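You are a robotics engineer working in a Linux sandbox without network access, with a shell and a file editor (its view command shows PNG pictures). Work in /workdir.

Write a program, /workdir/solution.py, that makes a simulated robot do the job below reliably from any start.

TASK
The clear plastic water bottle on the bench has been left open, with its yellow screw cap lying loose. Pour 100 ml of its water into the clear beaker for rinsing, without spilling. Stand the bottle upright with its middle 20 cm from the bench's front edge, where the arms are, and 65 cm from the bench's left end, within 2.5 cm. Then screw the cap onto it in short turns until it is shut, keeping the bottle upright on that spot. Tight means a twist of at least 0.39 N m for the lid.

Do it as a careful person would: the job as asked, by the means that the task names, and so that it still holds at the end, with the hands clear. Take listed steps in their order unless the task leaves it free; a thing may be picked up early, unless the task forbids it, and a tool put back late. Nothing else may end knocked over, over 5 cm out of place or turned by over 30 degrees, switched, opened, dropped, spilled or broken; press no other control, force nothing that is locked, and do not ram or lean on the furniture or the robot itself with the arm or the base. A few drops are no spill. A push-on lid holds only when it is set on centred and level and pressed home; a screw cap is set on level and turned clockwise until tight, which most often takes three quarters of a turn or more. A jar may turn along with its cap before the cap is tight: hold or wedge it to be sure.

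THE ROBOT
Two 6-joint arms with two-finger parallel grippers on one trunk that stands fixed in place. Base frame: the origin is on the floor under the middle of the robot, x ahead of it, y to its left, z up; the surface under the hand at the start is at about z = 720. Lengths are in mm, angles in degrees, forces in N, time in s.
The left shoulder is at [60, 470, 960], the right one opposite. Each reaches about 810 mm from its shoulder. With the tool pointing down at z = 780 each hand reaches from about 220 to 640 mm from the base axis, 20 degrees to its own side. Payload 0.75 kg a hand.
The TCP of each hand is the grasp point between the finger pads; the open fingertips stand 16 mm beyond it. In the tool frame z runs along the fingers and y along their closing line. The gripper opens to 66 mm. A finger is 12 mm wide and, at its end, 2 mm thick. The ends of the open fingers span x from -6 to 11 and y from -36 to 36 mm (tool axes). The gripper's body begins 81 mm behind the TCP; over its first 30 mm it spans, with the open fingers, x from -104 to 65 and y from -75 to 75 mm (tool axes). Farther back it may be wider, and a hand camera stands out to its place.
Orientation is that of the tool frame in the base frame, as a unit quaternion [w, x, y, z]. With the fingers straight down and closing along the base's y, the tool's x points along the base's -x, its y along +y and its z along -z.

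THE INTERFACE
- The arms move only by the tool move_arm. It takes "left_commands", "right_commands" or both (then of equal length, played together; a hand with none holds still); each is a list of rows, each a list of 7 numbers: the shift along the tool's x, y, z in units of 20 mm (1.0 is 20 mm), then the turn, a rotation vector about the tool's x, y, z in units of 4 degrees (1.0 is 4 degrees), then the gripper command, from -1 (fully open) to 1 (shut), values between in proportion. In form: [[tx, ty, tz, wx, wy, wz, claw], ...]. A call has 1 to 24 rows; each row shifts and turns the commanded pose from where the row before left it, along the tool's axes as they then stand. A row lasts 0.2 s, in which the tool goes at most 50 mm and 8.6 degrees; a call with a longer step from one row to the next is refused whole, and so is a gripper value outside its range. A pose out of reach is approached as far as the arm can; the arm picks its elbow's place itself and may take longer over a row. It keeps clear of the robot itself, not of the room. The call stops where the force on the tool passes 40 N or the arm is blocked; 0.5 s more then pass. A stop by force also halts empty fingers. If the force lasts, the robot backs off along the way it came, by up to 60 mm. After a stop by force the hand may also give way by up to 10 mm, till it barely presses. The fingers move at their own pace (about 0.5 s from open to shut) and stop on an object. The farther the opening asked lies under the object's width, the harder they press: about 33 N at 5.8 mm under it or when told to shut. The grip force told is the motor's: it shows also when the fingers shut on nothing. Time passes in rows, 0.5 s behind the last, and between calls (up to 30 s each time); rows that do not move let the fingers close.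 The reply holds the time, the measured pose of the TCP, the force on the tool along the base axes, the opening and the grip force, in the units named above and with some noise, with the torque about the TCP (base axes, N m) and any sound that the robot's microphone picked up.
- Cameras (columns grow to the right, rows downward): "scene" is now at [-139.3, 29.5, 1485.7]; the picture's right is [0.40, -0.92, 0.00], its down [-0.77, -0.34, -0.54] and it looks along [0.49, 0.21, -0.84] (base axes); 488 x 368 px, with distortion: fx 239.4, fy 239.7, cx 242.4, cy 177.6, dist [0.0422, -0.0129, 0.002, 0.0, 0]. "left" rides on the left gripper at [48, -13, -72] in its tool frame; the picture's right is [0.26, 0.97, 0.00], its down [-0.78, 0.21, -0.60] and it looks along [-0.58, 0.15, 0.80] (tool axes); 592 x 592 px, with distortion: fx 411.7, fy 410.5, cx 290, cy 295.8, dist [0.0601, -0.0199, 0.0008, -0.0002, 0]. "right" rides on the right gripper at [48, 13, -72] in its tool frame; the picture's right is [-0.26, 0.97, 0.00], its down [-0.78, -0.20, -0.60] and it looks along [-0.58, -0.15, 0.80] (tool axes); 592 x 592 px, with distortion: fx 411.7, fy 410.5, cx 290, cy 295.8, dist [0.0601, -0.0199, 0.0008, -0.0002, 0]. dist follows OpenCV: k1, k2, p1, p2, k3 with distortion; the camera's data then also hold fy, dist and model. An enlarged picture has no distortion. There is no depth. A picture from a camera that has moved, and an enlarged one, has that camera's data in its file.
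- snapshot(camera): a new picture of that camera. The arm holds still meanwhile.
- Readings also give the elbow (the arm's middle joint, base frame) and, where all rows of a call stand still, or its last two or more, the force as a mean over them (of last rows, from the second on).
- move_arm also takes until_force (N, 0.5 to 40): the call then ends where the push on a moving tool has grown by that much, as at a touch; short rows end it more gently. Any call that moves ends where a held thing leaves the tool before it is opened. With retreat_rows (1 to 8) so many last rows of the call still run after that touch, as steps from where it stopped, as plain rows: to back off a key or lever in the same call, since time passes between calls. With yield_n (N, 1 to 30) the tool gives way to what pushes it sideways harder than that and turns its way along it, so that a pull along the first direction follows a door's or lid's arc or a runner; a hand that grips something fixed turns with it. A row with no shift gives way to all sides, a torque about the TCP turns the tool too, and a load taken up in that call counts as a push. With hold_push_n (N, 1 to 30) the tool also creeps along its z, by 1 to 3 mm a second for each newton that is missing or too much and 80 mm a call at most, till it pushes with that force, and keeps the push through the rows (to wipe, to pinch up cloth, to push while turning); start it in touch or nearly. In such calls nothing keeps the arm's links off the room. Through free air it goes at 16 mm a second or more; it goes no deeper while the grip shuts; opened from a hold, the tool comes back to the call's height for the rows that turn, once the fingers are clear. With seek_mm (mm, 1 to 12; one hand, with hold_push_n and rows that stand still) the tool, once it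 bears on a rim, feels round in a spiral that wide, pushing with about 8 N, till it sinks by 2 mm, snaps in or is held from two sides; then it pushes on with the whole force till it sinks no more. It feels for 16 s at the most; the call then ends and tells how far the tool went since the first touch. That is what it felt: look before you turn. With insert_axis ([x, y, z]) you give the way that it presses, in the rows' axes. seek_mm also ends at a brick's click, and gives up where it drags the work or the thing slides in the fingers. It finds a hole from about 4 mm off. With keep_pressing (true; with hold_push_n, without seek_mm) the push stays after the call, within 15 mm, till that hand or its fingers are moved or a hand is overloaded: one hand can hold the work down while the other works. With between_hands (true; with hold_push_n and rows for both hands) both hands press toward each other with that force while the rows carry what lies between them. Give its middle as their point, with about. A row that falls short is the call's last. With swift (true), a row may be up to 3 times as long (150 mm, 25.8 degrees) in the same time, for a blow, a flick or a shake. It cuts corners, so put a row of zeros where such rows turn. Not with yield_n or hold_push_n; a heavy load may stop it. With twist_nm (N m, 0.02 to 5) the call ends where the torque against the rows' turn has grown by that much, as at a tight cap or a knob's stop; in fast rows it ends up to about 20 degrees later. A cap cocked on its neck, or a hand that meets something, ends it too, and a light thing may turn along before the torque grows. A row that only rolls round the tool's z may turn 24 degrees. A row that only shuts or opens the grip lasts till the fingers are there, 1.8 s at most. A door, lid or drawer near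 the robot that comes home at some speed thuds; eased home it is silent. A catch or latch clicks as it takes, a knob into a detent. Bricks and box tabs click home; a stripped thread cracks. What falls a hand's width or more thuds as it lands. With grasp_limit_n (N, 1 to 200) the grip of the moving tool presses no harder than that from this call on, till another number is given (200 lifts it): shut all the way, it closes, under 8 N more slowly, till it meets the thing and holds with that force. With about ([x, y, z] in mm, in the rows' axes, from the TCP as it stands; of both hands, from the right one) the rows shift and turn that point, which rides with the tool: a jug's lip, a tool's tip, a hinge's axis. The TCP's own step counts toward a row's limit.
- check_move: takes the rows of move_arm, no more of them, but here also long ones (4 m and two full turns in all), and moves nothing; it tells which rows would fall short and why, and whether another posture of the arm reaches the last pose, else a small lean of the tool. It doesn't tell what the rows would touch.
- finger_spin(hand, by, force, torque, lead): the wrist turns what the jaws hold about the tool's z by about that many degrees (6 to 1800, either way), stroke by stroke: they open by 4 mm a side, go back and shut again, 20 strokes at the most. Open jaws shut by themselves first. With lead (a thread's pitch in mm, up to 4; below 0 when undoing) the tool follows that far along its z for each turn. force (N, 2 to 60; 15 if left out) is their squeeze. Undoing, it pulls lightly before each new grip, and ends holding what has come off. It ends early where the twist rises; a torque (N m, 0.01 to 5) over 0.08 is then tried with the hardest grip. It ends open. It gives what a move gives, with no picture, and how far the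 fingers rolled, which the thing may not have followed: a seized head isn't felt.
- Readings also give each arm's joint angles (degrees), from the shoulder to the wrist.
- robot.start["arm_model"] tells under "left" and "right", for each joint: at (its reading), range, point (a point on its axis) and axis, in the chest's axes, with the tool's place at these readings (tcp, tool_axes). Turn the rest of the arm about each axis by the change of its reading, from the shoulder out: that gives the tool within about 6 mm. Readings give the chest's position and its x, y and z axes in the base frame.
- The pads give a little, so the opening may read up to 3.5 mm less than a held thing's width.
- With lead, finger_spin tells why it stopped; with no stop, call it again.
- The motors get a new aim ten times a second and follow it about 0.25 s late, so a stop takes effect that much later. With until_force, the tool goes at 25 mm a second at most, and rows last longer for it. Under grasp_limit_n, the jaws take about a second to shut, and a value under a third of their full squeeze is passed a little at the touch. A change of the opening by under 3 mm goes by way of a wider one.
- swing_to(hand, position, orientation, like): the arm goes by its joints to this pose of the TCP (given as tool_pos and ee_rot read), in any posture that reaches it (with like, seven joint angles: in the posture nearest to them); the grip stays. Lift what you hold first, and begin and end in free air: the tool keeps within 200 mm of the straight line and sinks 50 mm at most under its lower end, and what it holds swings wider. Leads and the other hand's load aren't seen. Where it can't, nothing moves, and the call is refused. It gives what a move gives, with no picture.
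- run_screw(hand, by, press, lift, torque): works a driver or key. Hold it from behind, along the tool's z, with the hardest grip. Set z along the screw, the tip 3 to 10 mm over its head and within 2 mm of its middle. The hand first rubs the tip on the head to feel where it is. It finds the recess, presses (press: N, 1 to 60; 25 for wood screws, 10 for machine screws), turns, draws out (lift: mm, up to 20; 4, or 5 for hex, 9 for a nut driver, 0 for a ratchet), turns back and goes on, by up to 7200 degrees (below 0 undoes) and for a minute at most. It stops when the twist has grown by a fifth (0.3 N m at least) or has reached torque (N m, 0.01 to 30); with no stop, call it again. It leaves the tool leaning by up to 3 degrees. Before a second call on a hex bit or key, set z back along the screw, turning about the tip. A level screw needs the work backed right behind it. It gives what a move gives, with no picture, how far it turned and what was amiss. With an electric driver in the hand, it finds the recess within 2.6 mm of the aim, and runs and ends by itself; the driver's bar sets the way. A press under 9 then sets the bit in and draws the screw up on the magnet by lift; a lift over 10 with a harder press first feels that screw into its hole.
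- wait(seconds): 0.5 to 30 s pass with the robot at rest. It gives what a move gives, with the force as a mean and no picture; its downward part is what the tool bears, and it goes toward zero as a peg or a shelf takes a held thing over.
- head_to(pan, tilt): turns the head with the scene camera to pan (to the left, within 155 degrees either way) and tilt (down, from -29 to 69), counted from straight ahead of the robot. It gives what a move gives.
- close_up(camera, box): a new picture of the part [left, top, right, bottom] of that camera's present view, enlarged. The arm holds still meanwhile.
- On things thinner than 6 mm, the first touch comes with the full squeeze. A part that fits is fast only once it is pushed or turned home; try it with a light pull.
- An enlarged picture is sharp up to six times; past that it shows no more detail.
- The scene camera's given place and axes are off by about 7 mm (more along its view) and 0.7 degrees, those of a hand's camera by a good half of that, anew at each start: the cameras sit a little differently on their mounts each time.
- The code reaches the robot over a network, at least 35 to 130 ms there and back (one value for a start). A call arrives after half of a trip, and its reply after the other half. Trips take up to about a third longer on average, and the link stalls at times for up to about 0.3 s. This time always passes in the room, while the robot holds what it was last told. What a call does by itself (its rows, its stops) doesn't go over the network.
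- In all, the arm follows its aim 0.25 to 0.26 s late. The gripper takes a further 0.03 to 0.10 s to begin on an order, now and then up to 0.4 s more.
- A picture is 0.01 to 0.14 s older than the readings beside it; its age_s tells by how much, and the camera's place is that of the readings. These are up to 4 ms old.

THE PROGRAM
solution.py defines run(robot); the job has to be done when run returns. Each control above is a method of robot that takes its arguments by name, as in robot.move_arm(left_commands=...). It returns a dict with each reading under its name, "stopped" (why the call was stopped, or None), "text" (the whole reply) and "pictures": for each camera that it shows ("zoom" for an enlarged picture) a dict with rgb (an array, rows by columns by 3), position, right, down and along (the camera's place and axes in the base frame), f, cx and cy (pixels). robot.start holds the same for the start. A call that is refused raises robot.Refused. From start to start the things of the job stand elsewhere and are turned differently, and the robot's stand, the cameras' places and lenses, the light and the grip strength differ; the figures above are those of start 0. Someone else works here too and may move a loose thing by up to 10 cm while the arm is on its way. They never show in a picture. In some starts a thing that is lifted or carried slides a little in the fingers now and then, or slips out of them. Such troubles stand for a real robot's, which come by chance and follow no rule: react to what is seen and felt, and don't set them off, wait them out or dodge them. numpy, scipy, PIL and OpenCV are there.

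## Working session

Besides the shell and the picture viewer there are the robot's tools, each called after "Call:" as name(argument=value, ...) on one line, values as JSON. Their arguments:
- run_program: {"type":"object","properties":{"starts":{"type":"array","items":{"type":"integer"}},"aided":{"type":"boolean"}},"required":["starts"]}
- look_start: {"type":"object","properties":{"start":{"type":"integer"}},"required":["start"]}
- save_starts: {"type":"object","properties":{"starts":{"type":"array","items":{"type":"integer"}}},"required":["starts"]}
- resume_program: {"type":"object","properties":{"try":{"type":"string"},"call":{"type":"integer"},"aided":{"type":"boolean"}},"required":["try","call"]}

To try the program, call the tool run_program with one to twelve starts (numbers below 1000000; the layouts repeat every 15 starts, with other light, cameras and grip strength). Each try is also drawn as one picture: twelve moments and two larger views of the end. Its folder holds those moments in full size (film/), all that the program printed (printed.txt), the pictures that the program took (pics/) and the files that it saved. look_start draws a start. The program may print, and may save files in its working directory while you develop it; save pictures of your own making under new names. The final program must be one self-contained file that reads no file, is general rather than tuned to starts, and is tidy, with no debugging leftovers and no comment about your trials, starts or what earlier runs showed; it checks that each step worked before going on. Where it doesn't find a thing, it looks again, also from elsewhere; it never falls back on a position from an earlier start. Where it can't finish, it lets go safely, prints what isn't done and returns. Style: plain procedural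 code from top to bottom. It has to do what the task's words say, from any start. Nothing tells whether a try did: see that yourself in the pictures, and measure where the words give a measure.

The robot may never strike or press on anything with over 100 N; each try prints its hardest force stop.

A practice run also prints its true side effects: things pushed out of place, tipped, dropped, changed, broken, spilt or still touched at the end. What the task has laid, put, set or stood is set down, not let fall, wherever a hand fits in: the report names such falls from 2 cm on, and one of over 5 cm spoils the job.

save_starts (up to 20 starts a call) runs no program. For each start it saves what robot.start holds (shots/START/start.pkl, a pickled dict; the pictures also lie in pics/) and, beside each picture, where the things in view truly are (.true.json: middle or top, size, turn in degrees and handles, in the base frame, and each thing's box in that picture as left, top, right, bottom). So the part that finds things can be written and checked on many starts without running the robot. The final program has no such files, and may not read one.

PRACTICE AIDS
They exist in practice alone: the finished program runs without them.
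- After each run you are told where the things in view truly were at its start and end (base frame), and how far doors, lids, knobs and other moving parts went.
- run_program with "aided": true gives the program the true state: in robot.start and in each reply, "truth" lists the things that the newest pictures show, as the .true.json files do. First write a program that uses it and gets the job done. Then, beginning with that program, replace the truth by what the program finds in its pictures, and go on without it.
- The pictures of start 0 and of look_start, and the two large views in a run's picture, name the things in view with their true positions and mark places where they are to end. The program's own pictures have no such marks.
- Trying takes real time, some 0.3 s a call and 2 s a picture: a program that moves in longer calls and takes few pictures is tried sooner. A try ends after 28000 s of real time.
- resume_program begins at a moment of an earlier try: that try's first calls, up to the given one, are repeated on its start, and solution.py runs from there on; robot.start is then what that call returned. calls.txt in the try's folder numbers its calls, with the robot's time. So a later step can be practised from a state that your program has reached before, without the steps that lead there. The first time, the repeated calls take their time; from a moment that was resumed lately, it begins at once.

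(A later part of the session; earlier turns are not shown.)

```bash
cd /workdir && python3 final.py /tmp/final_now.py && sed -n 1,420p /tmp/final_now.py
```

```text
1377 lines, longest 150
"""Pour 100 ml from the bottle into the beaker, stand the bottle on its spot and screw its cap on."""
import cv2
import numpy as np
from scipy.optimize import least_squares
from scipy.spatial.transform import Rotation

X, Y, Z = np.eye(3)

# The robot (mm, degrees).
SIDE = {'left': 1.0, 'right': -1.0}
SHOULDER = np.array([60.0, 470.0, 960.0])
UPPER_ARM = np.array([59.55, 0.0, 300.0])
FOREARM, WRIST_TO_TCP = 300.0, 199.8
JOINT_LOW = np.array([-165, -95, 12, -165, -96, -165])
JOINT_HIGH = np.array([165, 62, 168, 165, 117, 165])
TOOL_AXES = np.array([[0.0, 0, 1], [0, 1, 0], [-1, 0, 0]])
STICKING, BEARING_LEAD = np.array([0.1, 0.4, 0.2, 0.1, 0.1, 0.1]), 1.9
PLATFORM_FRONT, PLATFORM_TOP = 185.0, 835.0
LEFT_CAMERA = np.array([48.0, -13.0, -72.0])
OPEN, AJAR, NARROW, SHUT = -1.0, -0.5, 0.2, 1.0

# The things (mm). Heights count from the bench.
BENCH_Z = 720.0
BOTTLE_RADIUS, BOTTLE_HEIGHT, RING_RADIUS, RING_HEIGHT = 32.0, 213.0, 14.5, 199.5
LABEL_BOTTOM, LABEL_LINE = 63.6, 111.3
BEAKER_RADIUS, BEAKER_HEIGHT, BEAKER_FOOT_RADIUS = 34.5, 94.3, 24.0
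BEAKER_BORE, BEAKER_FLOOR, MENISCUS = 32.6, 2.3, 1.1
CAP_RADIUS, CAP_HEIGHT = 16.0, 13.0
# How each thing looks from above: at each height, circles (radius, weight) that are or are not yellow or dark.
CAP_EDGE = [(CAP_RADIUS - 2, 1.0), (CAP_RADIUS + 0.5, -1.0)]
PATTERNS = {
    'bottle': [(RING_HEIGHT, [(RING_RADIUS, 1.0), (3, -0.5), (23, -1.0)])],
    'cap': [(CAP_HEIGHT / 2, [(5, 0.3), (CAP_RADIUS - 2, 0.7), (CAP_RADIUS + 5, -0.3), (CAP_RADIUS + 14, -0.7)])],
    'beaker': [(BEAKER_HEIGHT, [(BEAKER_RADIUS, 0.6), (BEAKER_RADIUS - 5, -0.3), (BEAKER_RADIUS + 5, -0.3)]),
               (1.5, [(BEAKER_FOOT_RADIUS, 0.5), (BEAKER_FOOT_RADIUS - 8, -0.25), (BEAKER_FOOT_RADIUS + 6, -0.25)])],
    'filled beaker': [(BEAKER_HEIGHT, [(BEAKER_RADIUS, 1.0), (BEAKER_RADIUS - 5, -0.5), (BEAKER_RADIUS + 5, -0.5)])],
    'beaker rim': [(BEAKER_HEIGHT, [(BEAKER_RADIUS, 1.0), (BEAKER_RADIUS - 3, -0.5), (BEAKER_RADIUS + 3, -0.5)])],
    'beaker foot': [(1.5, [(BEAKER_FOOT_RADIUS + off, weight) for off, weight in ((-2.8, -0.5), (-1.3, 0.5), (1.3, 0.5), (2.8, -0.5))])],
    'shut bottle': [(BOTTLE_HEIGHT, [(5, 0.3), (CAP_RADIUS - 3, 0.7), (CAP_RADIUS + 14, -1.0)])],
    'lying cap': [(height, CAP_EDGE) for height in (0.5, CAP_HEIGHT - 0.7)],
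    'seated cap': [(BOTTLE_HEIGHT + 5.3, CAP_EDGE), (RING_HEIGHT, [(RING_RADIUS - 1, 0.6), (RING_RADIUS + 2.5, -0.6)])]}
SURE = {'bottle': 0.45, 'shut bottle': 0.6, 'cap': 0.75, 'lying cap': 0.9, 'seated cap': 0.7,
        'beaker': 0.35, 'filled beaker': 0.3, 'beaker rim': 0.3}
# Outlines: a height from the thing's middle, a radius, and an arc that counts from the side that faces the camera.
CAP_OUTLINE = [(-CAP_HEIGHT / 2, 15.7, -70, 70), (6.0, 14.4, 110, 250)]
RING_OUTLINE = [(-1.2, 15.7, -90, 90)]
# The opening on the cap and on the bottle's body.
WIDTHS = {'left': (27.0, 34.0), 'right': (54.0, 63.5)}

# The job.
WANTED_ML = 100.0
FROM_FRONT, FROM_LEFT_END, SPOT_RADIUS = 200.0, 650.0, 25.0
TIGHT_NM, WRIST_FRICTION_NM = 0.39, 0.08

# What is known at present: the last readings, the commanded poses and the calibration.
state = {}


class Trouble(Exception):
    """A step did not work."""


def check(condition, complaint):
    if not condition:
        raise Trouble(complaint)


# ---------------------------------------------------------------- geometry

def rot(vector):
    """Rotation matrix of a rotation vector in degrees."""
    return cv2.Rodrigues(np.radians(np.asarray(vector, float)))[0]


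def rotvec(matrix):
    return Rotation.from_matrix(matrix).as_rotvec(degrees=True)


def unit(v):
    return v / np.linalg.norm(v, axis=-1, keepdims=True)


def heading(yaw):
    return rot(Z * yaw) @ X


def distance(a, b):
    return float(np.linalg.norm(np.subtract(a, b)))


def bearing(v):
    return np.degrees(np.arctan2(v[1], v[0]))


def at(xy, z):
    return np.array([xy[0], xy[1], z], float)


def pointing(yaw, pitch, roll=0.0):
    """Tool orientation with the fingers toward yaw and pitch degrees under the horizon."""
    return rot(Z * yaw) @ rot(Y * pitch) @ rot(X * roll) @ TOOL_AXES


def shoulder(hand):
    return SHOULDER * [1, SIDE[hand], 1]


def forward(hand, q):
    """Tool pose at the six joint angles q."""
    s = SIDE[hand]
    R = rot(-s * q[0] * Z) @ rot(q[1] * Y)
    p = shoulder(hand) + R @ UPPER_ARM
    R = R @ rot((q[2] - 90) * Y)
    p = p + FOREARM * R[:, 0]
    R = R @ rot(-s * q[3] * X) @ rot(q[4] * Y) @ rot(-s * q[5] * X)
    return p + WRIST_TO_TCP * R[:, 0], R @ TOOL_AXES


def inverse(hand, p, R, near):
    """Joint angles for a tool pose, with the wrist bent the same way as in near; out of reach, the arm is stretched."""
    s = SIDE[hand]
    w = p - WRIST_TO_TCP * R[:, 2] - shoulder(hand)
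    upper, d = np.linalg.norm(UPPER_ARM), np.linalg.norm(w)
    lift = np.arccos(np.clip((upper ** 2 + d ** 2 - FOREARM ** 2) / (2 * upper * d), -1, 1))
    bend = np.arccos(np.clip((upper ** 2 + FOREARM ** 2 - d ** 2) / (2 * upper * FOREARM), -1, 1))
    rise = np.degrees(np.arcsin(w[2] / d) + lift)
    drop = 180 - rise - np.degrees(bend)
    q2 = bearing(UPPER_ARM[[0, 2]]) - rise
    W = (rot(Z * bearing(w)) @ rot(Y * drop)).T @ R @ TOOL_AXES.T
    a, b, c = bearing([-W[2, 0], W[1, 0]]), np.degrees(np.arccos(np.clip(W[0, 0], -1, 1))), bearing([W[0, 2], W[0, 1]])
    flip = 0 if near[4] > 0 else 180
    q = np.array([-s * bearing(w), q2, 90 + drop - q2, -s * (a + flip), np.copysign(b, near[4]), -s * (c + flip)])
    return near + (q - near + 180) % 360 - 180


def joint_margin(q):
    return min((q - JOINT_LOW).min(), (JOINT_HIGH - q).min())


# ---------------------------------------------------------------- moving the arms

def call(control, **arguments):
    try:
        state['reading'] = getattr(state['robot'], control)(**arguments)
    except state['robot'].Refused as refusal:
        raise Trouble(f'{control} was refused: {refusal}')
    return state['reading']


def joints(hand):
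    return np.delete(np.array(state['reading'][hand + '_joint angles'], float), 2)


def opening(hand):
    return state['reading'][hand + '_gripper_width']


def read_pose(hand):
    w, x, y, z = state['reading'][hand + '_ee_rot']
    return np.array(state['reading'][hand + '_tool_pos'], float), Rotation.from_quat([x, y, z, w]).as_matrix()


def corrected(hand, q, errors, p, R):
    """Where a frame that rides on the tool truly is, when it reads (p, R) at the joint readings q.

    errors holds the zero errors of the six joints, then the tilt and the shift of the arm's foot.
    """
    p0, R0 = forward(hand, q)
    p1, R1 = forward(hand, q + errors[:6])
    tilt = rot(errors[6:9])
    return shoulder(hand) + errors[9:] + tilt @ (p1 + R1 @ R0.T @ (p - p0) - shoulder(hand)), tilt @ R1 @ R0.T @ R


def tool(hand):
    """The true pose of the tool."""
    return corrected(hand, joints(hand), state['errors'][hand], *read_pose(hand))


def tool_at(hand, q):
    """The true pose of the tool at the joint readings q."""
    return corrected(hand, q, state['errors'][hand], *forward(hand, q))


def motor_angles(hand, p, R, near=None):
    """The joint readings at which the tool truly is at (p, R)."""
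    errors = state['errors'][hand]
    back = rot(errors[6:9]).T
    p = shoulder(hand) + back @ (p - shoulder(hand) - errors[9:])
    return inverse(hand, p, back @ R, joints(hand) if near is None else near) - errors[:6]


def rows_between(hand, start, end, step, turn):
    (p0, R0), (p1, R1) = start, end
    spin = rotvec(R0.T @ R1)
    n = int(np.ceil(max(np.linalg.norm(p1 - p0) / step, np.linalg.norm(spin) / turn, 1e-6)))
    return [[*((R0 @ rot(spin * i / n)).T @ (p1 - p0) / (20 * n)), *(spin / (4 * n)), state['grip'][hand]] for i in range(n)]


def drive(hand, postures, step=30.0, turn=6.0, rest=0, **options):
    """Lead the command in straight lines through the poses of these joint readings; False if the arm stopped."""
    poses = [state['command'][hand]] + [forward(hand, q) for q in postures]
    rows = [row for a, b in zip(poses, poses[1:]) for row in rows_between(hand, a, b, step, turn)]
    rows = np.array(rows + [[0] * 6 + [state['grip'][hand]]] * rest, float)
    for part in np.array_split(rows, -(-len(rows) // 24)):
        if call('move_arm', **{hand + '_commands': part.tolist()}, **options)['stopped']:
            state['command'][hand] = read_pose(hand)
            return False
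    state['command'][hand] = poses[-1]
    return True


def commanded(hand):
    """The joint readings of the commanded pose."""
    return inverse(hand, *state['command'][hand], joints(hand))


def move(hand, p, R, **options):
    """Go straight to (p, R) through free air."""
    check(drive(hand, [motor_angles(hand, p, R)], **options), f'the {hand} arm was stopped on its way')


def turn_joint(hand, number, by, **options):
    check(drive(hand, [commanded(hand) + by * np.eye(6)[number - 1]], **options), f'the {hand} arm was stopped')


def shoulder_lead(hand):
    """By how many degrees the shoulder's command lies below its reading."""
    return commanded(hand)[1] - joints(hand)[1]


def resting_lead(hand):
    """Nod the arm up and down again to feel the lead at which its shoulder, stuck by friction, does not creep."""
    leads = []
    for by in (-4, 4):
        turn_joint(hand, 2, by, step=12, rest=2)
        leads.append(shoulder_lead(hand))
    return np.mean(leads)


def ease(hand, lead):
    turn_joint(hand, 2, lead - shoulder_lead(hand))


def settle(hand, p, R, within=1.0, tries=12, weights=(1, 1, 1), moving=1):
    """Work against the friction of the moving joints till the tool is at (p, R) or bears on something."""
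    goal, before, gain = motor_angles(hand, p, R), np.full(6, np.inf), np.full(6, 0.8)
    for _ in range(tries):
        here, axes = tool(hand)
        if np.linalg.norm((p - here) * weights) < within and np.linalg.norm(rotvec(R @ axes.T)) < 0.6 + 0.2 * within:
            break
        now = inverse(hand, *read_pose(hand), goal)
        if goal[1] > now[1] and shoulder_lead(hand) > BEARING_LEAD:
            break
        gain = np.where(np.abs(now - before) < 0.3 * np.abs(goal - now), np.minimum(gain * 1.6, 4), 0.8)
        extra = np.clip((gain - 0.8) * (goal - now), -STICKING, STICKING)
        before = now
        if not drive(hand, [commanded(hand) + (0.8 * (goal - now) + extra) * moving]):
            break


def glide(hand, p, R, step=6.0, within=1.0, weights=(1, 1, 1)):
    """Go to (p, R) in short steps that keep to the straight line."""
    start = tool(hand)[0]
    parts = int(np.ceil(np.linalg.norm(p - start) / step))
    for point in np.linspace(start, p, parts + 1)[1:-1]:
        settle(hand, point, R, 2 * within, 3, weights)
    settle(hand, p, R, within, 12, weights)


def swing(hand, q):
    """Go by the joints to the posture q, in free air."""
    p, R = forward(hand, q)
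    call('swing_to', hand=hand, position=p.tolist(), orientation=np.roll(Rotation.from_matrix(R).as_quat(), 1).tolist(),
         like=np.insert(q, 2, 0.0).tolist())
    state['command'][hand] = (p, R)


def set_grip(hand, value):
    state['grip'][hand] = value
    drive(hand, [], rest=3)


def holds(hand):
    """Whether the left hand is shut on the cap, or the right hand on the bottle."""
    return hand in state['held'] and state['grip'][hand] == SHUT and 10 < opening(hand) < WIDTHS[hand][1]


def grasp(hand):
    """Shut the left hand on the cap, or the right hand on the bottle's body."""
    set_grip(hand, SHUT)
    check(WIDTHS[hand][0] < opening(hand) < WIDTHS[hand][1], f'the {hand} hand has missed its grip')


# ---------------------------------------------------------------- cameras

def view_of(camera, picture):
    """A picture with its lens and the pose that the camera has by the calibration."""
    place = np.array(picture['position'], float)
    if camera in SIDE:
        p, R = read_pose(camera)
        place = p + R @ (LEFT_CAMERA * [1, SIDE[camera], 1])
    view = dict(camera=camera, rgb=np.ascontiguousarray(picture['rgb']), dist=np.array(picture.get('dist', np.zeros(5)), float),
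                K=np.array([[picture['f'], 0, picture['cx']], [0, picture.get('fy', picture['f']), picture['cy']], [0, 0, 1]]),
                read=(place, Rotation.from_matrix(np.array([picture[k] for k in ('right', 'down', 'along')]).T).as_matrix()),
                q=joints(camera) if camera in SIDE else None)
    view['p'], view['R'] = camera_pose(view, state['errors'].get(camera), state['mounts'][camera])
    return view


def camera_pose(view, errors, mount):
    p, R = view['read']
    p, R = p + R @ mount[3:], R @ rot(mount[:3])
    return (p, R) if view['q'] is None else corrected(view['camera'], view['q'], errors, p, R)


def snapshot(camera):
    """A picture taken at rest, with fresh readings to go with it."""
    call('wait', seconds=0.5)
    return view_of(camera, state['robot'].snapshot(camera=camera)['pictures'][camera])


def look_at(camera, point, radius, wide):
    """An enlarged picture of what lies within radius of the point; wide is a picture from the camera's present place."""
    height, width = wide['rgb'].shape[:2]
    half = wide['K'][0, 0] * radius / ((np.asarray(point) - wide['p']) @ wide['R'][:, 2])
    half = np.clip(half, width / 12, width / 2) * np.array([1, height / width])
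    centre = np.clip(project(wide, point), half, [width, height] - half)
    box = [int(round(v)) for v in (*(centre - half), *(centre + half))]
    return view_of(camera, state['robot'].close_up(camera=camera, box=box)['pictures']['zoom'])


def in_hand(view):
    """A hand camera's view with its pose in that tool's frame."""
    p, R = tool(view['camera'])
    return dict(view, p=R.T @ (view['p'] - p), R=R.T @ view['R'])


def project(view, points):
    """Pixels of points (any shape by 3) in the base frame."""
    local = (np.asarray(points, float) - view['p']) @ view['R']
    depth = np.maximum(local[..., 2], 1e-3)
    x, y = np.clip(local[..., 0] / depth, -1.6, 1.6), np.clip(local[..., 1] / depth, -1.6, 1.6)
    k1, k2, p1, p2 = view['dist'][:4]
    r2 = x * x + y * y
    radial = 1 + k1 * r2 + k2 * r2 * r2
    u, v = x * radial + 2 * p1 * x * y + p2 * (r2 + 2 * x * x), y * radial + p1 * (r2 + 2 * y * y) + 2 * p2 * x * y
    return np.stack([u, v], axis=-1) * np.diag(view['K'])[:2] + view['K'][:2, 2]


def sight_lines(view, pixels):
    """Directions of pixels in the camera's own axes."""
    flat = cv2.undistortPoints(np.array(pixels, float).reshape(-1, 1, 2), view['K'], view['dist'])[:, 0]
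    return np.c_[flat, np.ones(len(flat))]


# ---------------------------------------------------------------- calibration

def landmarks(view):
    """SIFT features, leaving out the black parts of the robot."""
    grey = cv2.cvtColor(view['rgb'], cv2.COLOR_RGB2GRAY)
    black = cv2.morphologyEx((grey < 0.4 * np.percentile(grey, 80)).astype(np.uint8), cv2.MORPH_OPEN, np.ones((21, 21)))
    sift = cv2.SIFT_create(nfeatures=1200, contrastThreshold=0.012, enable_precise_upscale=True)
    points, traits = sift.detectAndCompute(grey, 1 - cv2.dilate(black, np.ones((9, 9))))
    return sight_lines(view, [k.pt for k in points]), np.sqrt(traits / traits.sum(axis=1, keepdims=True))


def matched_lines(views):
    """For all pairs of views, the sight lines that meet: first view, second view, first line, second line."""
    found = [landmarks(view) for view in views]
    pairs = []
    for i, (lines_i, traits_i) in enumerate(found):
        for j, (lines_j, traits_j) in enumerate(found[:i]):
            if np.linalg.norm(views[i]['p'] - views[j]['p']) < 20:
                continue
            likeness = traits_i @ traits_j.T
            second, first = np.sqrt(np.abs(1 - np.partition(likeness, -2, axis=1)[:, -2:])).T
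            clear = first < 0.75 * second
            a, b = lines_i[clear], lines_j[likeness.argmax(axis=1)[clear]]
            moved = np.linalg.norm(a - b, axis=1) > 0.01
            a, b = a[moved], b[moved]
            agree = cv2.findEssentialMat(a[:, :2], b[:, :2], np.eye(3), cv2.RANSAC, 0.999, 0.0025)[1] if len(a) >= 12 else None
            if agree is not None and agree.sum() >= 12:
                pairs += [(i, j, u, v) for u, v, ok in zip(a, b, agree.ravel()) if ok]
    return [np.array(column) for column in zip(*pairs)]


def fit_calibration(views):
    """Find the joints' zero errors and the cameras' mounts with which the sight lines meet."""
    first, second, lines_a, lines_b = matched_lines(views)
    arm, mount = [1.0, 0.4, 0.4, 4, 2, 3, 0.3, 0.3, 0.1, 4, 4, 3], [0.3] * 3 + [4.0] * 3
    spread = np.array(arm + arm + mount + mount + [0.6] * 3 + [6.0] * 3)

    def unpack(x):
        x = x * spread
        return dict(zip(SIDE, x[:24].reshape(2, 12))), dict(zip((*SIDE, 'scene'), x[24:].reshape(3, 6)))

    def misses(x):
        errors, mounts = unpack(x)
        poses = [camera_pose(view, errors.get(view['camera']), mounts[view['camera']]) for view in views]
        p, R = np.array([pose[0] for pose in poses]), np.array([pose[1] for pose in poses])
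        a, b = np.einsum('nij,nj->ni', R[first], lines_a), np.einsum('nij,nj->ni', R[second], lines_b)
        across_a, across_b = np.cross(p[first] - p[second], a), np.cross(p[first] - p[second], b)
        return 600 * (across_a * b).sum(axis=1) / np.sqrt((across_a ** 2 + across_b ** 2).sum(axis=1))

    x = np.zeros(len(spread))
    for scale in (30, 10, 3, 1.5, 0.8, 0.6, 0.6, 0.6):
        weight = 0.5 * scale / (scale ** 2 + misses(x) ** 2)
        x = least_squares(lambda x: np.r_[misses(x) * weight, x], x, max_nfev=3).x
    state['errors'], state['mounts'] = unpack(x)
    for view in views:
        view['p'], view['R'] = camera_pose(view, state['errors'].get(view['camera']), state['mounts'][view['camera']])
    check(len(first) > 500 and np.median(np.abs(misses(x))) < 1, 'the cameras could not be calibrated')


# ---------------------------------------------------------------- finding things

def balanced(view):
    """The picture with its colour cast and exposure taken out: what is plain grey and well lit is about 1."""
    if 'balanced' not in view:
        rgb = view['rgb'].astype(np.float32)
```

```bash
cd /workdir && sed -n 1,330p parts/p6_job.py
```

```text
# ---------------------------------------------------------------- the bottle

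def bottle_name():
    return 'shut bottle' if state['cap on'] else 'bottle'


def beaker_name():
    return 'filled beaker' if state['ml'] else 'beaker'


def watch(point, azimuth, away, elevation):
    """Bring the left camera to look at a point from about this azimuth."""
    azimuth = best_yaw('left', lambda a: [watch_pose(point, a, away, elevation)], azimuth, 50)[1]
    p, R = watch_pose(point, azimuth, away, elevation)
    travel('left', motor_angles('left', at(p, max(p[2], 980)), R, POSTURE['left']))
    move('left', p, R)


def standing_ring(place):
    """The neck ring of the bottle that stands near this place, as the right camera sees it."""
    (ring, _), score = fit_bottle(snapshot('right'), (at(place, BENCH_Z + RING_HEIGHT), Z), np.diag([25, 25, 3, 0, 0, 0])[:3])
    note('standing', ring - at(place, BENCH_Z + RING_HEIGHT), score)
    check(score > 0.8, 'the bottle is no longer where it was')
    return ring


def grip_bottle(place, yaw):
    """Bring the open right hand round the standing bottle, shut it and note how the bottle sits in it."""
    glide('right', *side_grip_poses(place, yaw, state['pitch'])[2], within=1.2, weights=(1, 1, 0.3))
    state['held'].pop('right', None)
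    grasp('right')
    ease('right', -0.7)
    ring, (p, R) = standing_ring(place), tool('right')
    state['stand'], state['gripped'], state['held']['right'] = ring[:2], R.T @ (ring - p), (R.T @ (ring - p), R.T @ Z)
    note('bottle in hand', *state['held']['right'], opening('right'), state['reading']['right_gripper_force'])


def follow_bottle():
    """Note how the bottle sits in the right hand now."""
    check(holds('right'), 'the bottle slipped out of the hand')
    view, (ring, up) = in_hand(snapshot('right')), state['held']['right']
    fits = []
    for by in (0, 35, 65):
        fits.append(fit_bottle(view, (ring - by * up, up), np.diag([24, 0, 12, 0, 10, 0])[[0, 2, 4]]))
        if fits[-1][1] > 1:
            break
    bottle, score = max(fits, key=lambda fit: fit[1])
    note('follow', bottle[0] - ring, np.degrees(np.cross(up, bottle[1])[1]), score, opening('right'))
    check(score > 0.5, 'the bottle does not show in the hand')
    state['held']['right'] = bottle


def slide():
    """How far the bottle has slid through the fingers."""
    return distance(state['held']['right'][0], state['gripped'])


def bottle_tilt():
    return np.degrees(np.arccos(np.clip((tool('right')[1] @ state['held']['right'][1])[2], -1, 1)))


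def bottle_stands():
    return bottle_tilt() < 10 and held_mark('right')[2] < BENCH_Z + RING_HEIGHT + 10


def close_in(place, yaw):
    """From before the bottle, move the right hand in while its camera looks at it, and grip it."""
    for back, within, leeway in ((STAND_OFF, 3, 35), (55, 2, 10), (30, 0.8, 10)):
        p, R = at(place, BENCH_Z + GRIP_HEIGHT) - back * heading(yaw), pointing(yaw, state['pitch'])
        move('right', p, R, step=15)
        settle('right', p, R, within, weights=(1, 1, 0.3))
        place, expected = standing_ring(place)[:2], place
        check(distance(place, expected) < leeway, 'the bottle is no longer where it was')
    grip_bottle(place, yaw)


def back_off():
    """Draw the open right hand straight back from the bottle."""
    p, R = tool('right')
    back = p - heading(bearing(R[:, 2])) * max(STAND_OFF - distance(p[:2], state['stand']), 0)
    glide('right', (p + back) / 2, R, within=1.5, weights=(1, 1, 0.3))
    move('right', back, R, step=10)


def take_bottle():
    place = state['stand'] = find(bottle_name())
    state['pitch'] = max((0, 10, 20), key=lambda pitch: min(best_side_grip(spot, pitch)[0] for spot in (place, state['spot'])) - abs(pitch - 10) / 30)
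    fit, yaw = best_side_grip(place, state['pitch'])
    note('side grip', fit, yaw, state['pitch'])
    check(fit > 0, 'the bottle is out of reach')
    (high, R), (before, _) = side_grip_poses(place, yaw, state['pitch'])[:2]
    swing('right', motor_angles('right', at(ASIDE, HIGH_Z), pointing(ASIDE_YAW, state['pitch']), POSTURE['right']))
    watch(at(place, BENCH_Z + RING_HEIGHT), yaw + 70, 420, 32)
    move('right', high, R)
    for z in (965, 915, 870):
        move('right', at(before, z), R)
        place = confirm(snapshot('left'), bottle_name(), place, 12)
    travel('left', PARKED)
    close_in(place, yaw)
    tell('gripped')


def lift_bottle():
    """Bring the held bottle upright and to the height at which it clears the beaker."""
    p, R = tool('right')
    yaw = bearing(R[:, 2])
    if bottle_tilt() > 65:
        move('right', at(p, POUR_Z + 10), pointing(yaw, POUR_PITCH, -60), step=10, turn=3)
    move('right', at(p, CARRY_Z + slide()), pointing(yaw, state['pitch']), step=10, turn=4)
    follow_bottle()
    if slide() > FAR_SLIDE:
        move('right', at(p, CARRY_Z + slide()), pointing(yaw, state['pitch']), step=10)


def hold_bottle():
    """See to it that the right hand has the bottle in the air, with a good grip."""
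    if not holds('right'):
        take_bottle()
    lift_bottle()
    for _ in range(3):
        if slide() > FAR_SLIDE:
            stand_bottle(state['stand'])
            lift_bottle()
    check(slide() <= FAR_SLIDE, 'the bottle keeps sliding in the hand')


def carry_aside():
    move('right', at(ASIDE, CARRY_Z + slide()), pointing(ASIDE_YAW, state['pitch']), step=20, turn=4)
    follow_bottle()


def set_down(place, yaw):
    """From a little above the bench, lower the bottle till it stands, and open the hand."""
    settle('right', *bottle_pose(place, 15, yaw), within=2)
    follow_bottle()
    for lift in (12, 9, 6, 3, 0, -2, -4):
        settle('right', *bottle_pose(place, lift, yaw), 1, 2)
    tell('down')
    set_grip('right', OPEN)
    state['stand'] = place


def stand_bottle(place):
    """Set the bottle down, let it find its own stand and hold it again."""
    fit, yaw = best_side_grip(place, state['pitch'])
    note('stand', fit, yaw)
    check(fit > 0 and distance(place, state['beaker']) > BOTTLE_RADIUS + BEAKER_RADIUS + 3, 'the beaker is in the way of the bottle')
    p, R = bottle_pose(place, 0, yaw)
    move('right', at(p, CARRY_Z + slide()), R, step=20, turn=4)
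    for _ in range(3):
        follow_bottle()
        move('right', *bottle_pose(place, 28, yaw), step=15)
        set_down(place, yaw)
        if slide() > FAR_SLIDE:
            back_off()
            close_in(place, yaw)
        else:
            grip_bottle(standing_ring(place)[:2], yaw)
        tell('stood')
        if distance(state['stand'], place) < 7:
            return
    raise Trouble('the bottle does not come to stand on its place')


# ---------------------------------------------------------------- making room

def room_on_spot():
    return distance(state['beaker'], state['spot']) > BOTTLE_RADIUS + BEAKER_RADIUS + 12 and best_side_grip(state['spot'], state['pitch'])[0] > 0.1


def carry_beaker(to):
    """Pinch the beaker's wall with the left hand and set it down on another place."""
    yaw = outward(state['beaker'])

    def pose(place, lift):
        return at(place, BENCH_Z + BEAKER_HEIGHT - 10 + lift) + (BEAKER_BORE + 1) * heading(yaw + 90), pointing(yaw, CAP_PITCH)

    state['grip']['left'] = NARROW
    travel('left', motor_angles('left', *pose(state['beaker'], 150), POSTURE['left']))
    move('left', *pose(state['beaker'], 60), step=20)
    place = confirm(snapshot('left'), beaker_name(), state['beaker'], 12)
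    glide('left', *pose(place, 0), step=10, within=2)
    set_grip('left', SHUT)
    tell('pinched')
    glide('left', *pose(place, 20), within=3)
    glide('left', *pose(to, 20), step=10, within=3)
    tell('carried')
    glide('left', *pose(to, 0), step=4, within=2)
    set_grip('left', NARROW)
    tell('released')
    move('left', *pose(to, 60), step=10)
    withdraw_left()
    state['beaker'] = find(beaker_name())
    check(distance(state['beaker'], to) < 12, 'the beaker did not come along')


def shift_beaker(suits):
    """Move the beaker, clear of the cap, to where suits() holds: by a little, else back to where it first stood, else farther."""
    place, cap = state['beaker'], find('cap')
    near, far = ([place + by * heading(yaw)[:2] for by in span for yaw in range(0, 360, 30)] for span in (range(10, 50, 10), range(50, 140, 10)))
    for to in (*near, state['beaker at first'], *far):
        state['beaker'] = to
        fits = distance(to, place) > 5 and distance(to, cap) > 80 and suits()
        state['beaker'] = place
        if fits:
            return carry_beaker(to + 4 * unit(to - place))
    raise Trouble('there is no better place for the beaker')


# ---------------------------------------------------------------- pouring

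# A dip yields this much for each degree more, and this share of what the dip before it gave.
ML_PER_DEGREE, CARRY_OVER, TIP_BACK = 10.0, 0.43, 7.0


def gauge(wide, centre):
    """Note the ml in the beaker once the water is calm, and make sure that the beaker is still in its place."""
    for _ in range(4):
        view = look_at('left', at(centre, BENCH_Z + 55), 80, wide)
        confirm(view, 'beaker rim', centre, 8)
        height, clearness = water_level(view, centre)
        note('level', height, clearness)
        if clearness > 0.35 or (clearness < 0.15 and not state['ml']):
            break
        call('wait', seconds=3)
    if clearness > 0.25:
        state['ml'] = np.pi * BEAKER_BORE ** 2 * max(height - BEAKER_FLOOR - MENISCUS, 0) / 1000
    check(clearness > 0.25 or not state['ml'], 'the water in the beaker does not show clearly')


def aim_bottle(yaw, roll):
    """Bring the lip to its place over the beaker; gives where the ring sits in the hand."""
    lead = resting_lead('right')
    settle('right', *pour_pose(yaw, roll), within=2.5)
    ease('right', lead)
    return state['held']['right'][0]


def pour():
    """Tip the bottle over the beaker a little farther each time, and read the level in between."""
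    state['beaker'] = find(beaker_name())
    state.setdefault('beaker at first', state['beaker'])
    hold_bottle()
    keep('taken')
    if best_pour()[0] < 0:
        state['beaker from'] = state['beaker']
        carry_aside()
        shift_beaker(lambda: best_pour()[0] > 0.2 and room_on_spot())
    fit, yaw = best_pour()
    note('pour yaw', fit, yaw)
    check(fit > 0, 'the beaker is out of reach')
    move('right', *pour_pose(yaw, 0), step=20, turn=4)
    watch(at(state['beaker'], BENCH_Z + 30), yaw + 100, 240, 40)
    wide = snapshot('left')
    state['beaker'] = confirm(wide, beaker_name(), state['beaker'], 15)
    view = look_at('left', at(state['beaker'], BENCH_Z + 55), 80, wide)
    rim, foot = (locate([view], part, state['beaker'], 4, 0.15)[0] for part in ('beaker rim', 'beaker foot'))
    centre = rim if state['ml'] else 0.8 * foot + 0.2 * rim
    note('rim, foot', rim, foot, state['beaker'])
    follow_bottle()
    roll, gave = 68.0, 0.0
    move('right', *pour_pose(yaw, roll), step=10, turn=3)
    aimed = aim_bottle(yaw, roll)
    keep('tilted', yaw=yaw, wide=wide, rim=rim, foot=foot)
    gauge(wide, centre)
    while state['ml'] < WANTED_ML - 2:
        follow_bottle()
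        check(slide() <= FAR_SLIDE, 'the bottle has slid far in the hand')
        if distance(state['held']['right'][0], aimed) > 5:
            roll, gave = roll - 3, 0.0
            aimed = aim_bottle(yaw, roll)
        before, missing = state['ml'], WANTED_ML - state['ml']
        ahead = np.clip((min(missing, 4 + 0.55 * missing) - CARRY_OVER * gave) / ML_PER_DEGREE, -0.6, 2.7)
        turn_joint('right', 6, -ahead - TIP_BACK, turn=1.5, rest=8)
        tilt, roll = bottle_tilt(), roll + ahead
        turn_joint('right', 6, TIP_BACK, turn=2, rest=18)
        gauge(wide, centre)
        gave = state['ml'] - before
        note('dip', ahead, roll, tilt, state['ml'], tool('right')[0] - pour_pose(yaw, roll)[0])
        check(tilt < 106, 'no more water comes')
    tell('poured')
    look_at('left', at(state['beaker'], BENCH_Z + 35), 50, wide)  # DEV
    lift_bottle()
    withdraw_left()
    keep('poured')


# ---------------------------------------------------------------- the cap

LYING_Z, RIM_Z, SEATED_Z = BENCH_Z + CAP_HEIGHT / 2, BENCH_Z + BOTTLE_HEIGHT + CAP_HEIGHT / 2, BENCH_Z + BOTTLE_HEIGHT
STROKE, LEAST_TURN = 36.0, 120.0
SINK, STALLS, CAP_SLIDE = 0.3, 7, 3.5


def follow_cap(view):
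    """Note how the cap sits in the left hand now."""
    check(holds('left'), 'the cap slipped out of the hand')
    centre, up = state['held']['left']
    fits = [fit_outline(in_hand(view), CAP_OUTLINE, (centre + by * up, up), [0, 1, 2, 4]) for by in (0, -6, 4)]
    cap, share = max(fits, key=lambda fit: fit[1])
    note('cap in hand', *cap, share, opening('left'), state['reading']['left_gripper_force'])
    check(share > 0.6, 'the cap does not show in the hand')
    state['held']['left'] = cap


def reach_for_cap(thing, place, z, yaw, within):
    """Bring the open left hand down round the cap, whose middle is at the height z; gives its exact place."""
    state['grip']['left'] = AJAR
    travel('left', motor_angles('left', *cap_pose(at(place, max(z + 64, 900)), yaw), POSTURE['left']))
    for above in (64, 24):
        move('left', *cap_pose(at(place, z + above), yaw), step=20)
        settle('left', *cap_pose(at(place, z + above), yaw), within=2)
        view = snapshot('left')
        place = confirm(view, thing, place, 12)
    check(state['cap on'] or not hollow(view, place), 'the cap lies upside down')
    glide('left', *cap_pose(at(place, z), yaw), 4, within)
    return place


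def cap_slack():
    """How much farther out of the fingers the cap sits than it should."""
    middle, up = cap_grip()
    return (middle - state['held']['left'][0]) @ up


def grip_lying_cap():
    """Shut the left hand on the cap; where the grip is shallow, open it and reach lower."""
    grasp('left')
    follow_cap(snapshot('left'))
    note('slack', cap_slack())
```

```bash
cd /workdir && sed -n 330,650p parts/p6_job.py
```

```text
    note('slack', cap_slack())
    if cap_slack() > 1.2:
        p, R = tool('left')
        set_grip('left', AJAR)
        settle('left', p - min(cap_slack() - 0.3, 3) * Z, R, 0.6)
        grasp('left')
        follow_cap(snapshot('left'))  # DEV
        note('slack again', cap_slack(), state['reading']['left_force'])


def best_cap_grip(place):
    return best_yaw('left', lambda yaw: [cap_pose(at(place, z), yaw) for z in (LYING_Z, 850)], outward(place), 120)


def take_cap():
    place = find('cap')
    state['held']['left'] = cap_grip()
    if best_cap_grip(place)[0] <= 0 and distance(place, state['beaker']) < 160:
        shift_beaker(lambda: room_on_spot() and best_cap_grip(place)[0] > 0.1)
    fit, yaw = best_cap_grip(place)
    note('cap grip', fit, yaw)
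    check(fit > 0, 'the cap is out of reach')
    place = reach_for_cap('lying cap', place, LYING_Z + 0.7, yaw, 1.0)
    state['cap from'] = place, yaw
    grip_lying_cap()
    tell('cap gripped')
    move('left', *cap_pose(at(place, 850), yaw), step=10)
    move('left', *cap_pose(at(state['spot'] + [-40, 180], 975), outward(state['spot']) + STROKE / 2), step=20)
    follow_cap(snapshot('left'))
    note('slack carried', cap_slack())


def put_cap_back():
    if holds('left') and not state['cap on']:
        place, yaw = state['cap from']
        travel('left', motor_angles('left', *cap_pose(at(place, 985), yaw), POSTURE['left']))
        move('left', *cap_pose(at(place, LYING_Z + 30), yaw), step=10)
        glide('left', *cap_pose(at(place, LYING_Z + 6), yaw), step=4, within=2)
        set_grip('left', AJAR)
        withdraw_left()


def round_cap(centre, yaw):
    """Joint readings with the left fingers level on both sides of the cap; the sticky shoulder and elbow stay as they are."""
    q, free = inverse('left', *read_pose('left'), joints('left')), [0, 3, 4, 5]

    def misses(angles):
        q[free] = angles
        p, R = tool_at('left', q)
        return np.r_[(R.T @ (centre - p) - state['held']['left'][0])[:2], 100 * R[:, 1] @ Z, 100 * R[:, 1] @ heading(yaw)]

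    q[free] = least_squares(misses, q[free]).x
    return q


def find_neck(yaw):
    """The middle of the neck ring, where the sight lines from beside it and from over it meet."""
    sights = []
    for aside in (55, 0):
        pose = cap_pose(at(state['stand'], RIM_Z + 27) + aside * heading(yaw + 107), yaw)
        move('left', *pose, step=20)
        settle('left', *pose, within=2)
        view = snapshot('left')
        follow_cap(view)
        ring = at(confirm(view, 'bottle', state['stand'], 10), BENCH_Z + RING_HEIGHT)
        (ring, _), share = fit_outline(view, RING_OUTLINE, (ring, Z), [0, 1])
        note('ring', ring, share)
        check(share > 0.5, 'the neck does not show')
        sights.append((ring, (view['p'] - ring) / (view['p'] - ring)[2]))
    (a, u), (b, v) = sights
    return b + v * np.clip((b - a) @ (u - v) / ((u - v) @ (u - v)), -4, 4)


def lower_cap(rim, yaw):
    """Let the shoulder sink till the cap rests, while the wrist keeps it over the place where it would lie on the rim."""
    heights = [np.inf] * STALLS
    for _ in range(40):
        heights.append(held_mark('left')[2] - rim[2])
        if heights[-1] < 4 and heights[-1 - STALLS] - heights[-1] < 1:
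            break
        if heights[-1] > 1:
            q = round_cap(rim + heights[-1] * Z, yaw)
            settle('left', *tool_at('left', q), max(0.6, heights[-1] / 8), 10, (1, 1, 0), np.array([1, 0, 0, 1, 1, 1]))
        note('sink', (held_mark('left') - rim) @ rot(Z * outward(rim[:2])), shoulder_lead('left'))
        turn_joint('left', 2, SINK)
    turn_joint('left', 2, -STALLS * SINK)


def seat_cap():
    """Lower the cap level onto the neck; where it lands on the rim, lift it and aim anew."""
    yaw = outward(state['stand']) + STROKE / 2
    for off in (0, 0, -1.3, 1.3, -2.5, 2.5):
        rim = find_neck(yaw) + (RIM_Z - BENCH_Z - RING_HEIGHT) * Z + off * heading(yaw)
        note('rim', rim)
        for above in (22, 18, 14, 11, 9):
            settle('left', *cap_pose(rim + above * Z, yaw), 0.5, 1)
        follow_cap(snapshot('left'))
        lower_cap(rim, yaw)
        note('lowered', held_mark('left') - rim)
        follow_cap(snapshot('left'))
        note('lowered again', held_mark('left') - rim); tell('seated')
        if held_mark('left')[2] < rim[2] - 0.65 * (RIM_Z - SEATED_Z):
            state['cap on'], state['stand'] = True, rim[:2]
            return
        move('left', *cap_pose(rim + 30 * Z, yaw), step=10)
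    raise Trouble('the cap did not go onto the neck')


def stand_and_cap():
    """The cap is picked up first, since the standing bottle would be in the hand's way."""
    hold_bottle()
    carry_aside()
    state['beaker'] = find(beaker_name())
    put_cap_back()
    if 'beaker from' in state:
        carry_beaker(state.pop('beaker from'))
    if not room_on_spot():
        shift_beaker(room_on_spot)
    take_cap()
    for _ in range(2):
        if cap_slack() > CAP_SLIDE:
            put_cap_back()
            take_cap()
    keep('cap')
    stand_bottle(state['spot'])
    keep('stood')
    seat_cap()
    keep('seated')


def left_yaw():
    return bearing(tool('left')[1][:, 1]) - 90


def swivel(centre, start, end, **options):
    """Lead the left hand round the cap's axis from one yaw to another; the joints keep their lag."""
    path = np.array([round_cap(centre, yaw) for yaw in np.linspace(start, end, int(abs(end - start) / 5) + 2)])
    return drive('left', path[1:] + commanded('left') - path[0], turn=7, **options)


def twist():
    """The torque that turns the cap shut: the mean of what the turning hand and the holding hand feel."""
    return -(tool('left')[1][:, 2] @ state['reading']['left_wrist_torque'] + state['reading']['right_wrist_torque'][2]) / 2


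def wind_up(centre):
    """Turn on in small steps against the cap's resistance; gives the greatest twist."""
    yaw, most = left_yaw(), 0.0
    for step in range(8):
        swivel(centre, yaw - 1.5 * step, yaw - 1.5 * (step + 1), rest=2)
        most = max(most, twist())
        note('wind', twist(), state['reading']['right_wrist_torque'][2], opening('left'))
        if most > TIGHT_NM + 2 * WRIST_FRICTION_NM or not holds('left'):
            break
    return most


def come_to_seated_cap(yaw):
    """Take the open left hand up, look at the cap and come down round it with the shoulder at ease."""
    state['held']['left'] = CAP_IN_HAND + state['held']['left'][0] * Y, cap_grip()[1]
    set_grip('left', AJAR)
    p, R = tool('left')
    move('left', at(p, max(p[2], SEATED_Z + 80)), R, step=10)
    travel('left', motor_angles('left', *cap_pose(at(state['stand'], SEATED_Z + 70), yaw), POSTURE['left']))
    lead = resting_lead('left')
    reach_for_cap('seated cap', state['stand'], SEATED_Z - 3, yaw, 1.5)
    ease('left', lead + 0.2)


def grip_seated_cap(yaw):
    """Centre the left hand on the cap, on a bottle that stands straight, and shut it; gives the cap's middle."""
    if not -6 < held_mark('left')[2] - SEATED_Z < 2.5 - min(state['turned'] / 90, 3):
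        come_to_seated_cap(yaw)
    place = confirm(snapshot('left'), 'seated cap', state['stand'], 15)
    if distance(place, state['stand']) > 5:
        set_grip('right', OPEN)
        grip_bottle(standing_ring(state['stand'])[:2], bearing(tool('right')[1][:, 2]))
        place = state['stand'] = confirm(snapshot('left'), 'seated cap', state['stand'], 8)
    centre = at(place, SEATED_Z - 1)
    settle('left', *tool_at('left', round_cap(centre, yaw)), 1.2, 4, (1, 1, 0.3))
    note('cap in tool', tool('left')[1].T @ (centre - tool('left')[0]))
    grasp('left')
    check(holds('right'), 'the bottle is not held')
    return centre


def loosen(start, end):
    """Turn a cocked cap back till it is free, so that it can drop level on the neck."""
    for _ in range(int(state['turned'] / STROKE) + 2):
        centre = grip_seated_cap(end)
        swivel(centre, end, start)
        set_grip('left', AJAR)
        note('loosen'); tell('')
        swivel(centre, left_yaw(), end)
    state['turned'] = 0.0


def tighten():
    """Screw the cap on in short strokes, while the right hand holds the bottle, till it resists twice running."""
    if not holds('right'):
        take_bottle()
    if distance(state['stand'], state['spot']) > 0.6 * SPOT_RADIUS:
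        hold_bottle()
        stand_bottle(state['spot'])
    start, end = outward(state['stand']) + STROKE / 2, outward(state['stand']) - STROKE / 2
    come_to_seated_cap(start)
    resisted = 0
    for _ in range(30):
        centre = grip_seated_cap(start)
        free = not resisted and swivel(centre, start, end, twist_nm=0.3)
        note('stroke', _, free, left_yaw() - end, twist(), tool('left')[1].T @ (centre - tool('left')[0]), tool('right')[0]); tell('')
        resisted = resisted + 1 if (not free or twist() > 0.3) and wind_up(centre) > TIGHT_NM + WRIST_FRICTION_NM else 0
        state['turned'] += start - left_yaw()
        set_grip('left', AJAR)
        if resisted and state['turned'] < LEAST_TURN:
            loosen(start, end)
            raise Trouble('the cap was cocked')
        if resisted == 2:
            tell('tight')
            keep('tight')
            return
        swivel(centre, left_yaw(), start)
    raise Trouble('the cap did not get tight')


# ---------------------------------------------------------------- the whole job

def withdraw_left():
    """Lift the left hand clear and park it; it keeps the cap only if that is off the bottle."""
    if state['cap on'] or not holds('left'):
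        set_grip('left', min(state['grip']['left'], AJAR))
    p, R = tool('left')
    move('left', at(p, max(p[2], 985)), R, step=10)
    if not holds('left'):
        state['grip']['left'] = OPEN
    travel('left', PARKED)


def withdraw_right():
    """Open the right hand, back it away from the bottle and lift it clear."""
    set_grip('right', OPEN)
    p, R = tool('right')
    if R[2, 2] < -0.5:
        return travel('right', PARKED)
    if p[2] < HIGH_Z - 40:
        back_off()
        move('right', at(state['command']['right'][0], HIGH_Z), R)
    move('right', at(ASIDE, HIGH_Z), pointing(ASIDE_YAW, state['pitch']))


def make_room():
    """After a step has failed, take the hands out of the way."""
    withdraw_left()
    if not holds('right') or (state['cap on'] and bottle_stands()):
        withdraw_right()
    else:
        lift_bottle()
        carry_aside()


def leave_bottle():
    """Let go of the shut bottle and see that it stands on its spot."""
    withdraw_left()
    for _ in range(3):
        withdraw_right()
        off = distance(find('shut bottle'), state['spot'])
        note('end', off)
        if off < 0.6 * SPOT_RADIUS:
            return
        hold_bottle()
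        stand_bottle(state['spot'])
    raise Trouble('the bottle does not stay on its spot')


def put_bottle_back():
    if holds('right') and not bottle_stands():
        stand_bottle(state['stand'])


def attempt(step, tries=6):
    """Do a step; where it fails, make room and do it again."""
    for _ in range(tries):
        try:
            step()
            return True
        except Trouble as trouble:
            print(f'{step.__name__}: {trouble}')
            note('TROUBLE', trouble); tell('trouble')
            if step is not make_room:
                attempt(make_room, 2)
    return False


def begin(robot):
    state.update({'robot': robot, 'reading': robot.start, 'grip': {hand: OPEN for hand in SIDE}, 'held': {},
                  'ml': 0.0, 'cap on': False, 'turned': 0.0,
                  'errors': {hand: np.zeros(12) for hand in SIDE}, 'mounts': {camera: np.zeros(6) for camera in (*SIDE, 'scene')}})
    state['command'] = {hand: read_pose(hand) for hand in SIDE}


def run(robot):
    begin(robot)
    job = [(survey, 'look round the bench'), (pour, 'pour the water'), (stand_and_cap, 'stand the bottle on its spot and set the cap on'),
           (tighten, 'screw the cap tight'), (leave_bottle, 'leave the bottle on its spot')]
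    while job and attempt(job[0][0]):
        job.pop(0)
    if job:
        for step in (put_cap_back, withdraw_left, put_bottle_back, withdraw_right):
            attempt(step, 2)
        print('Not done:', '; '.join(words for _, words in job))
    else:
        print(f"Poured {state['ml']:.0f} ml; the bottle stands shut on its spot.")
    look_at('scene', at(state['spot'], 920), 30, state['wide'])  # DEV
    tell('end')
```

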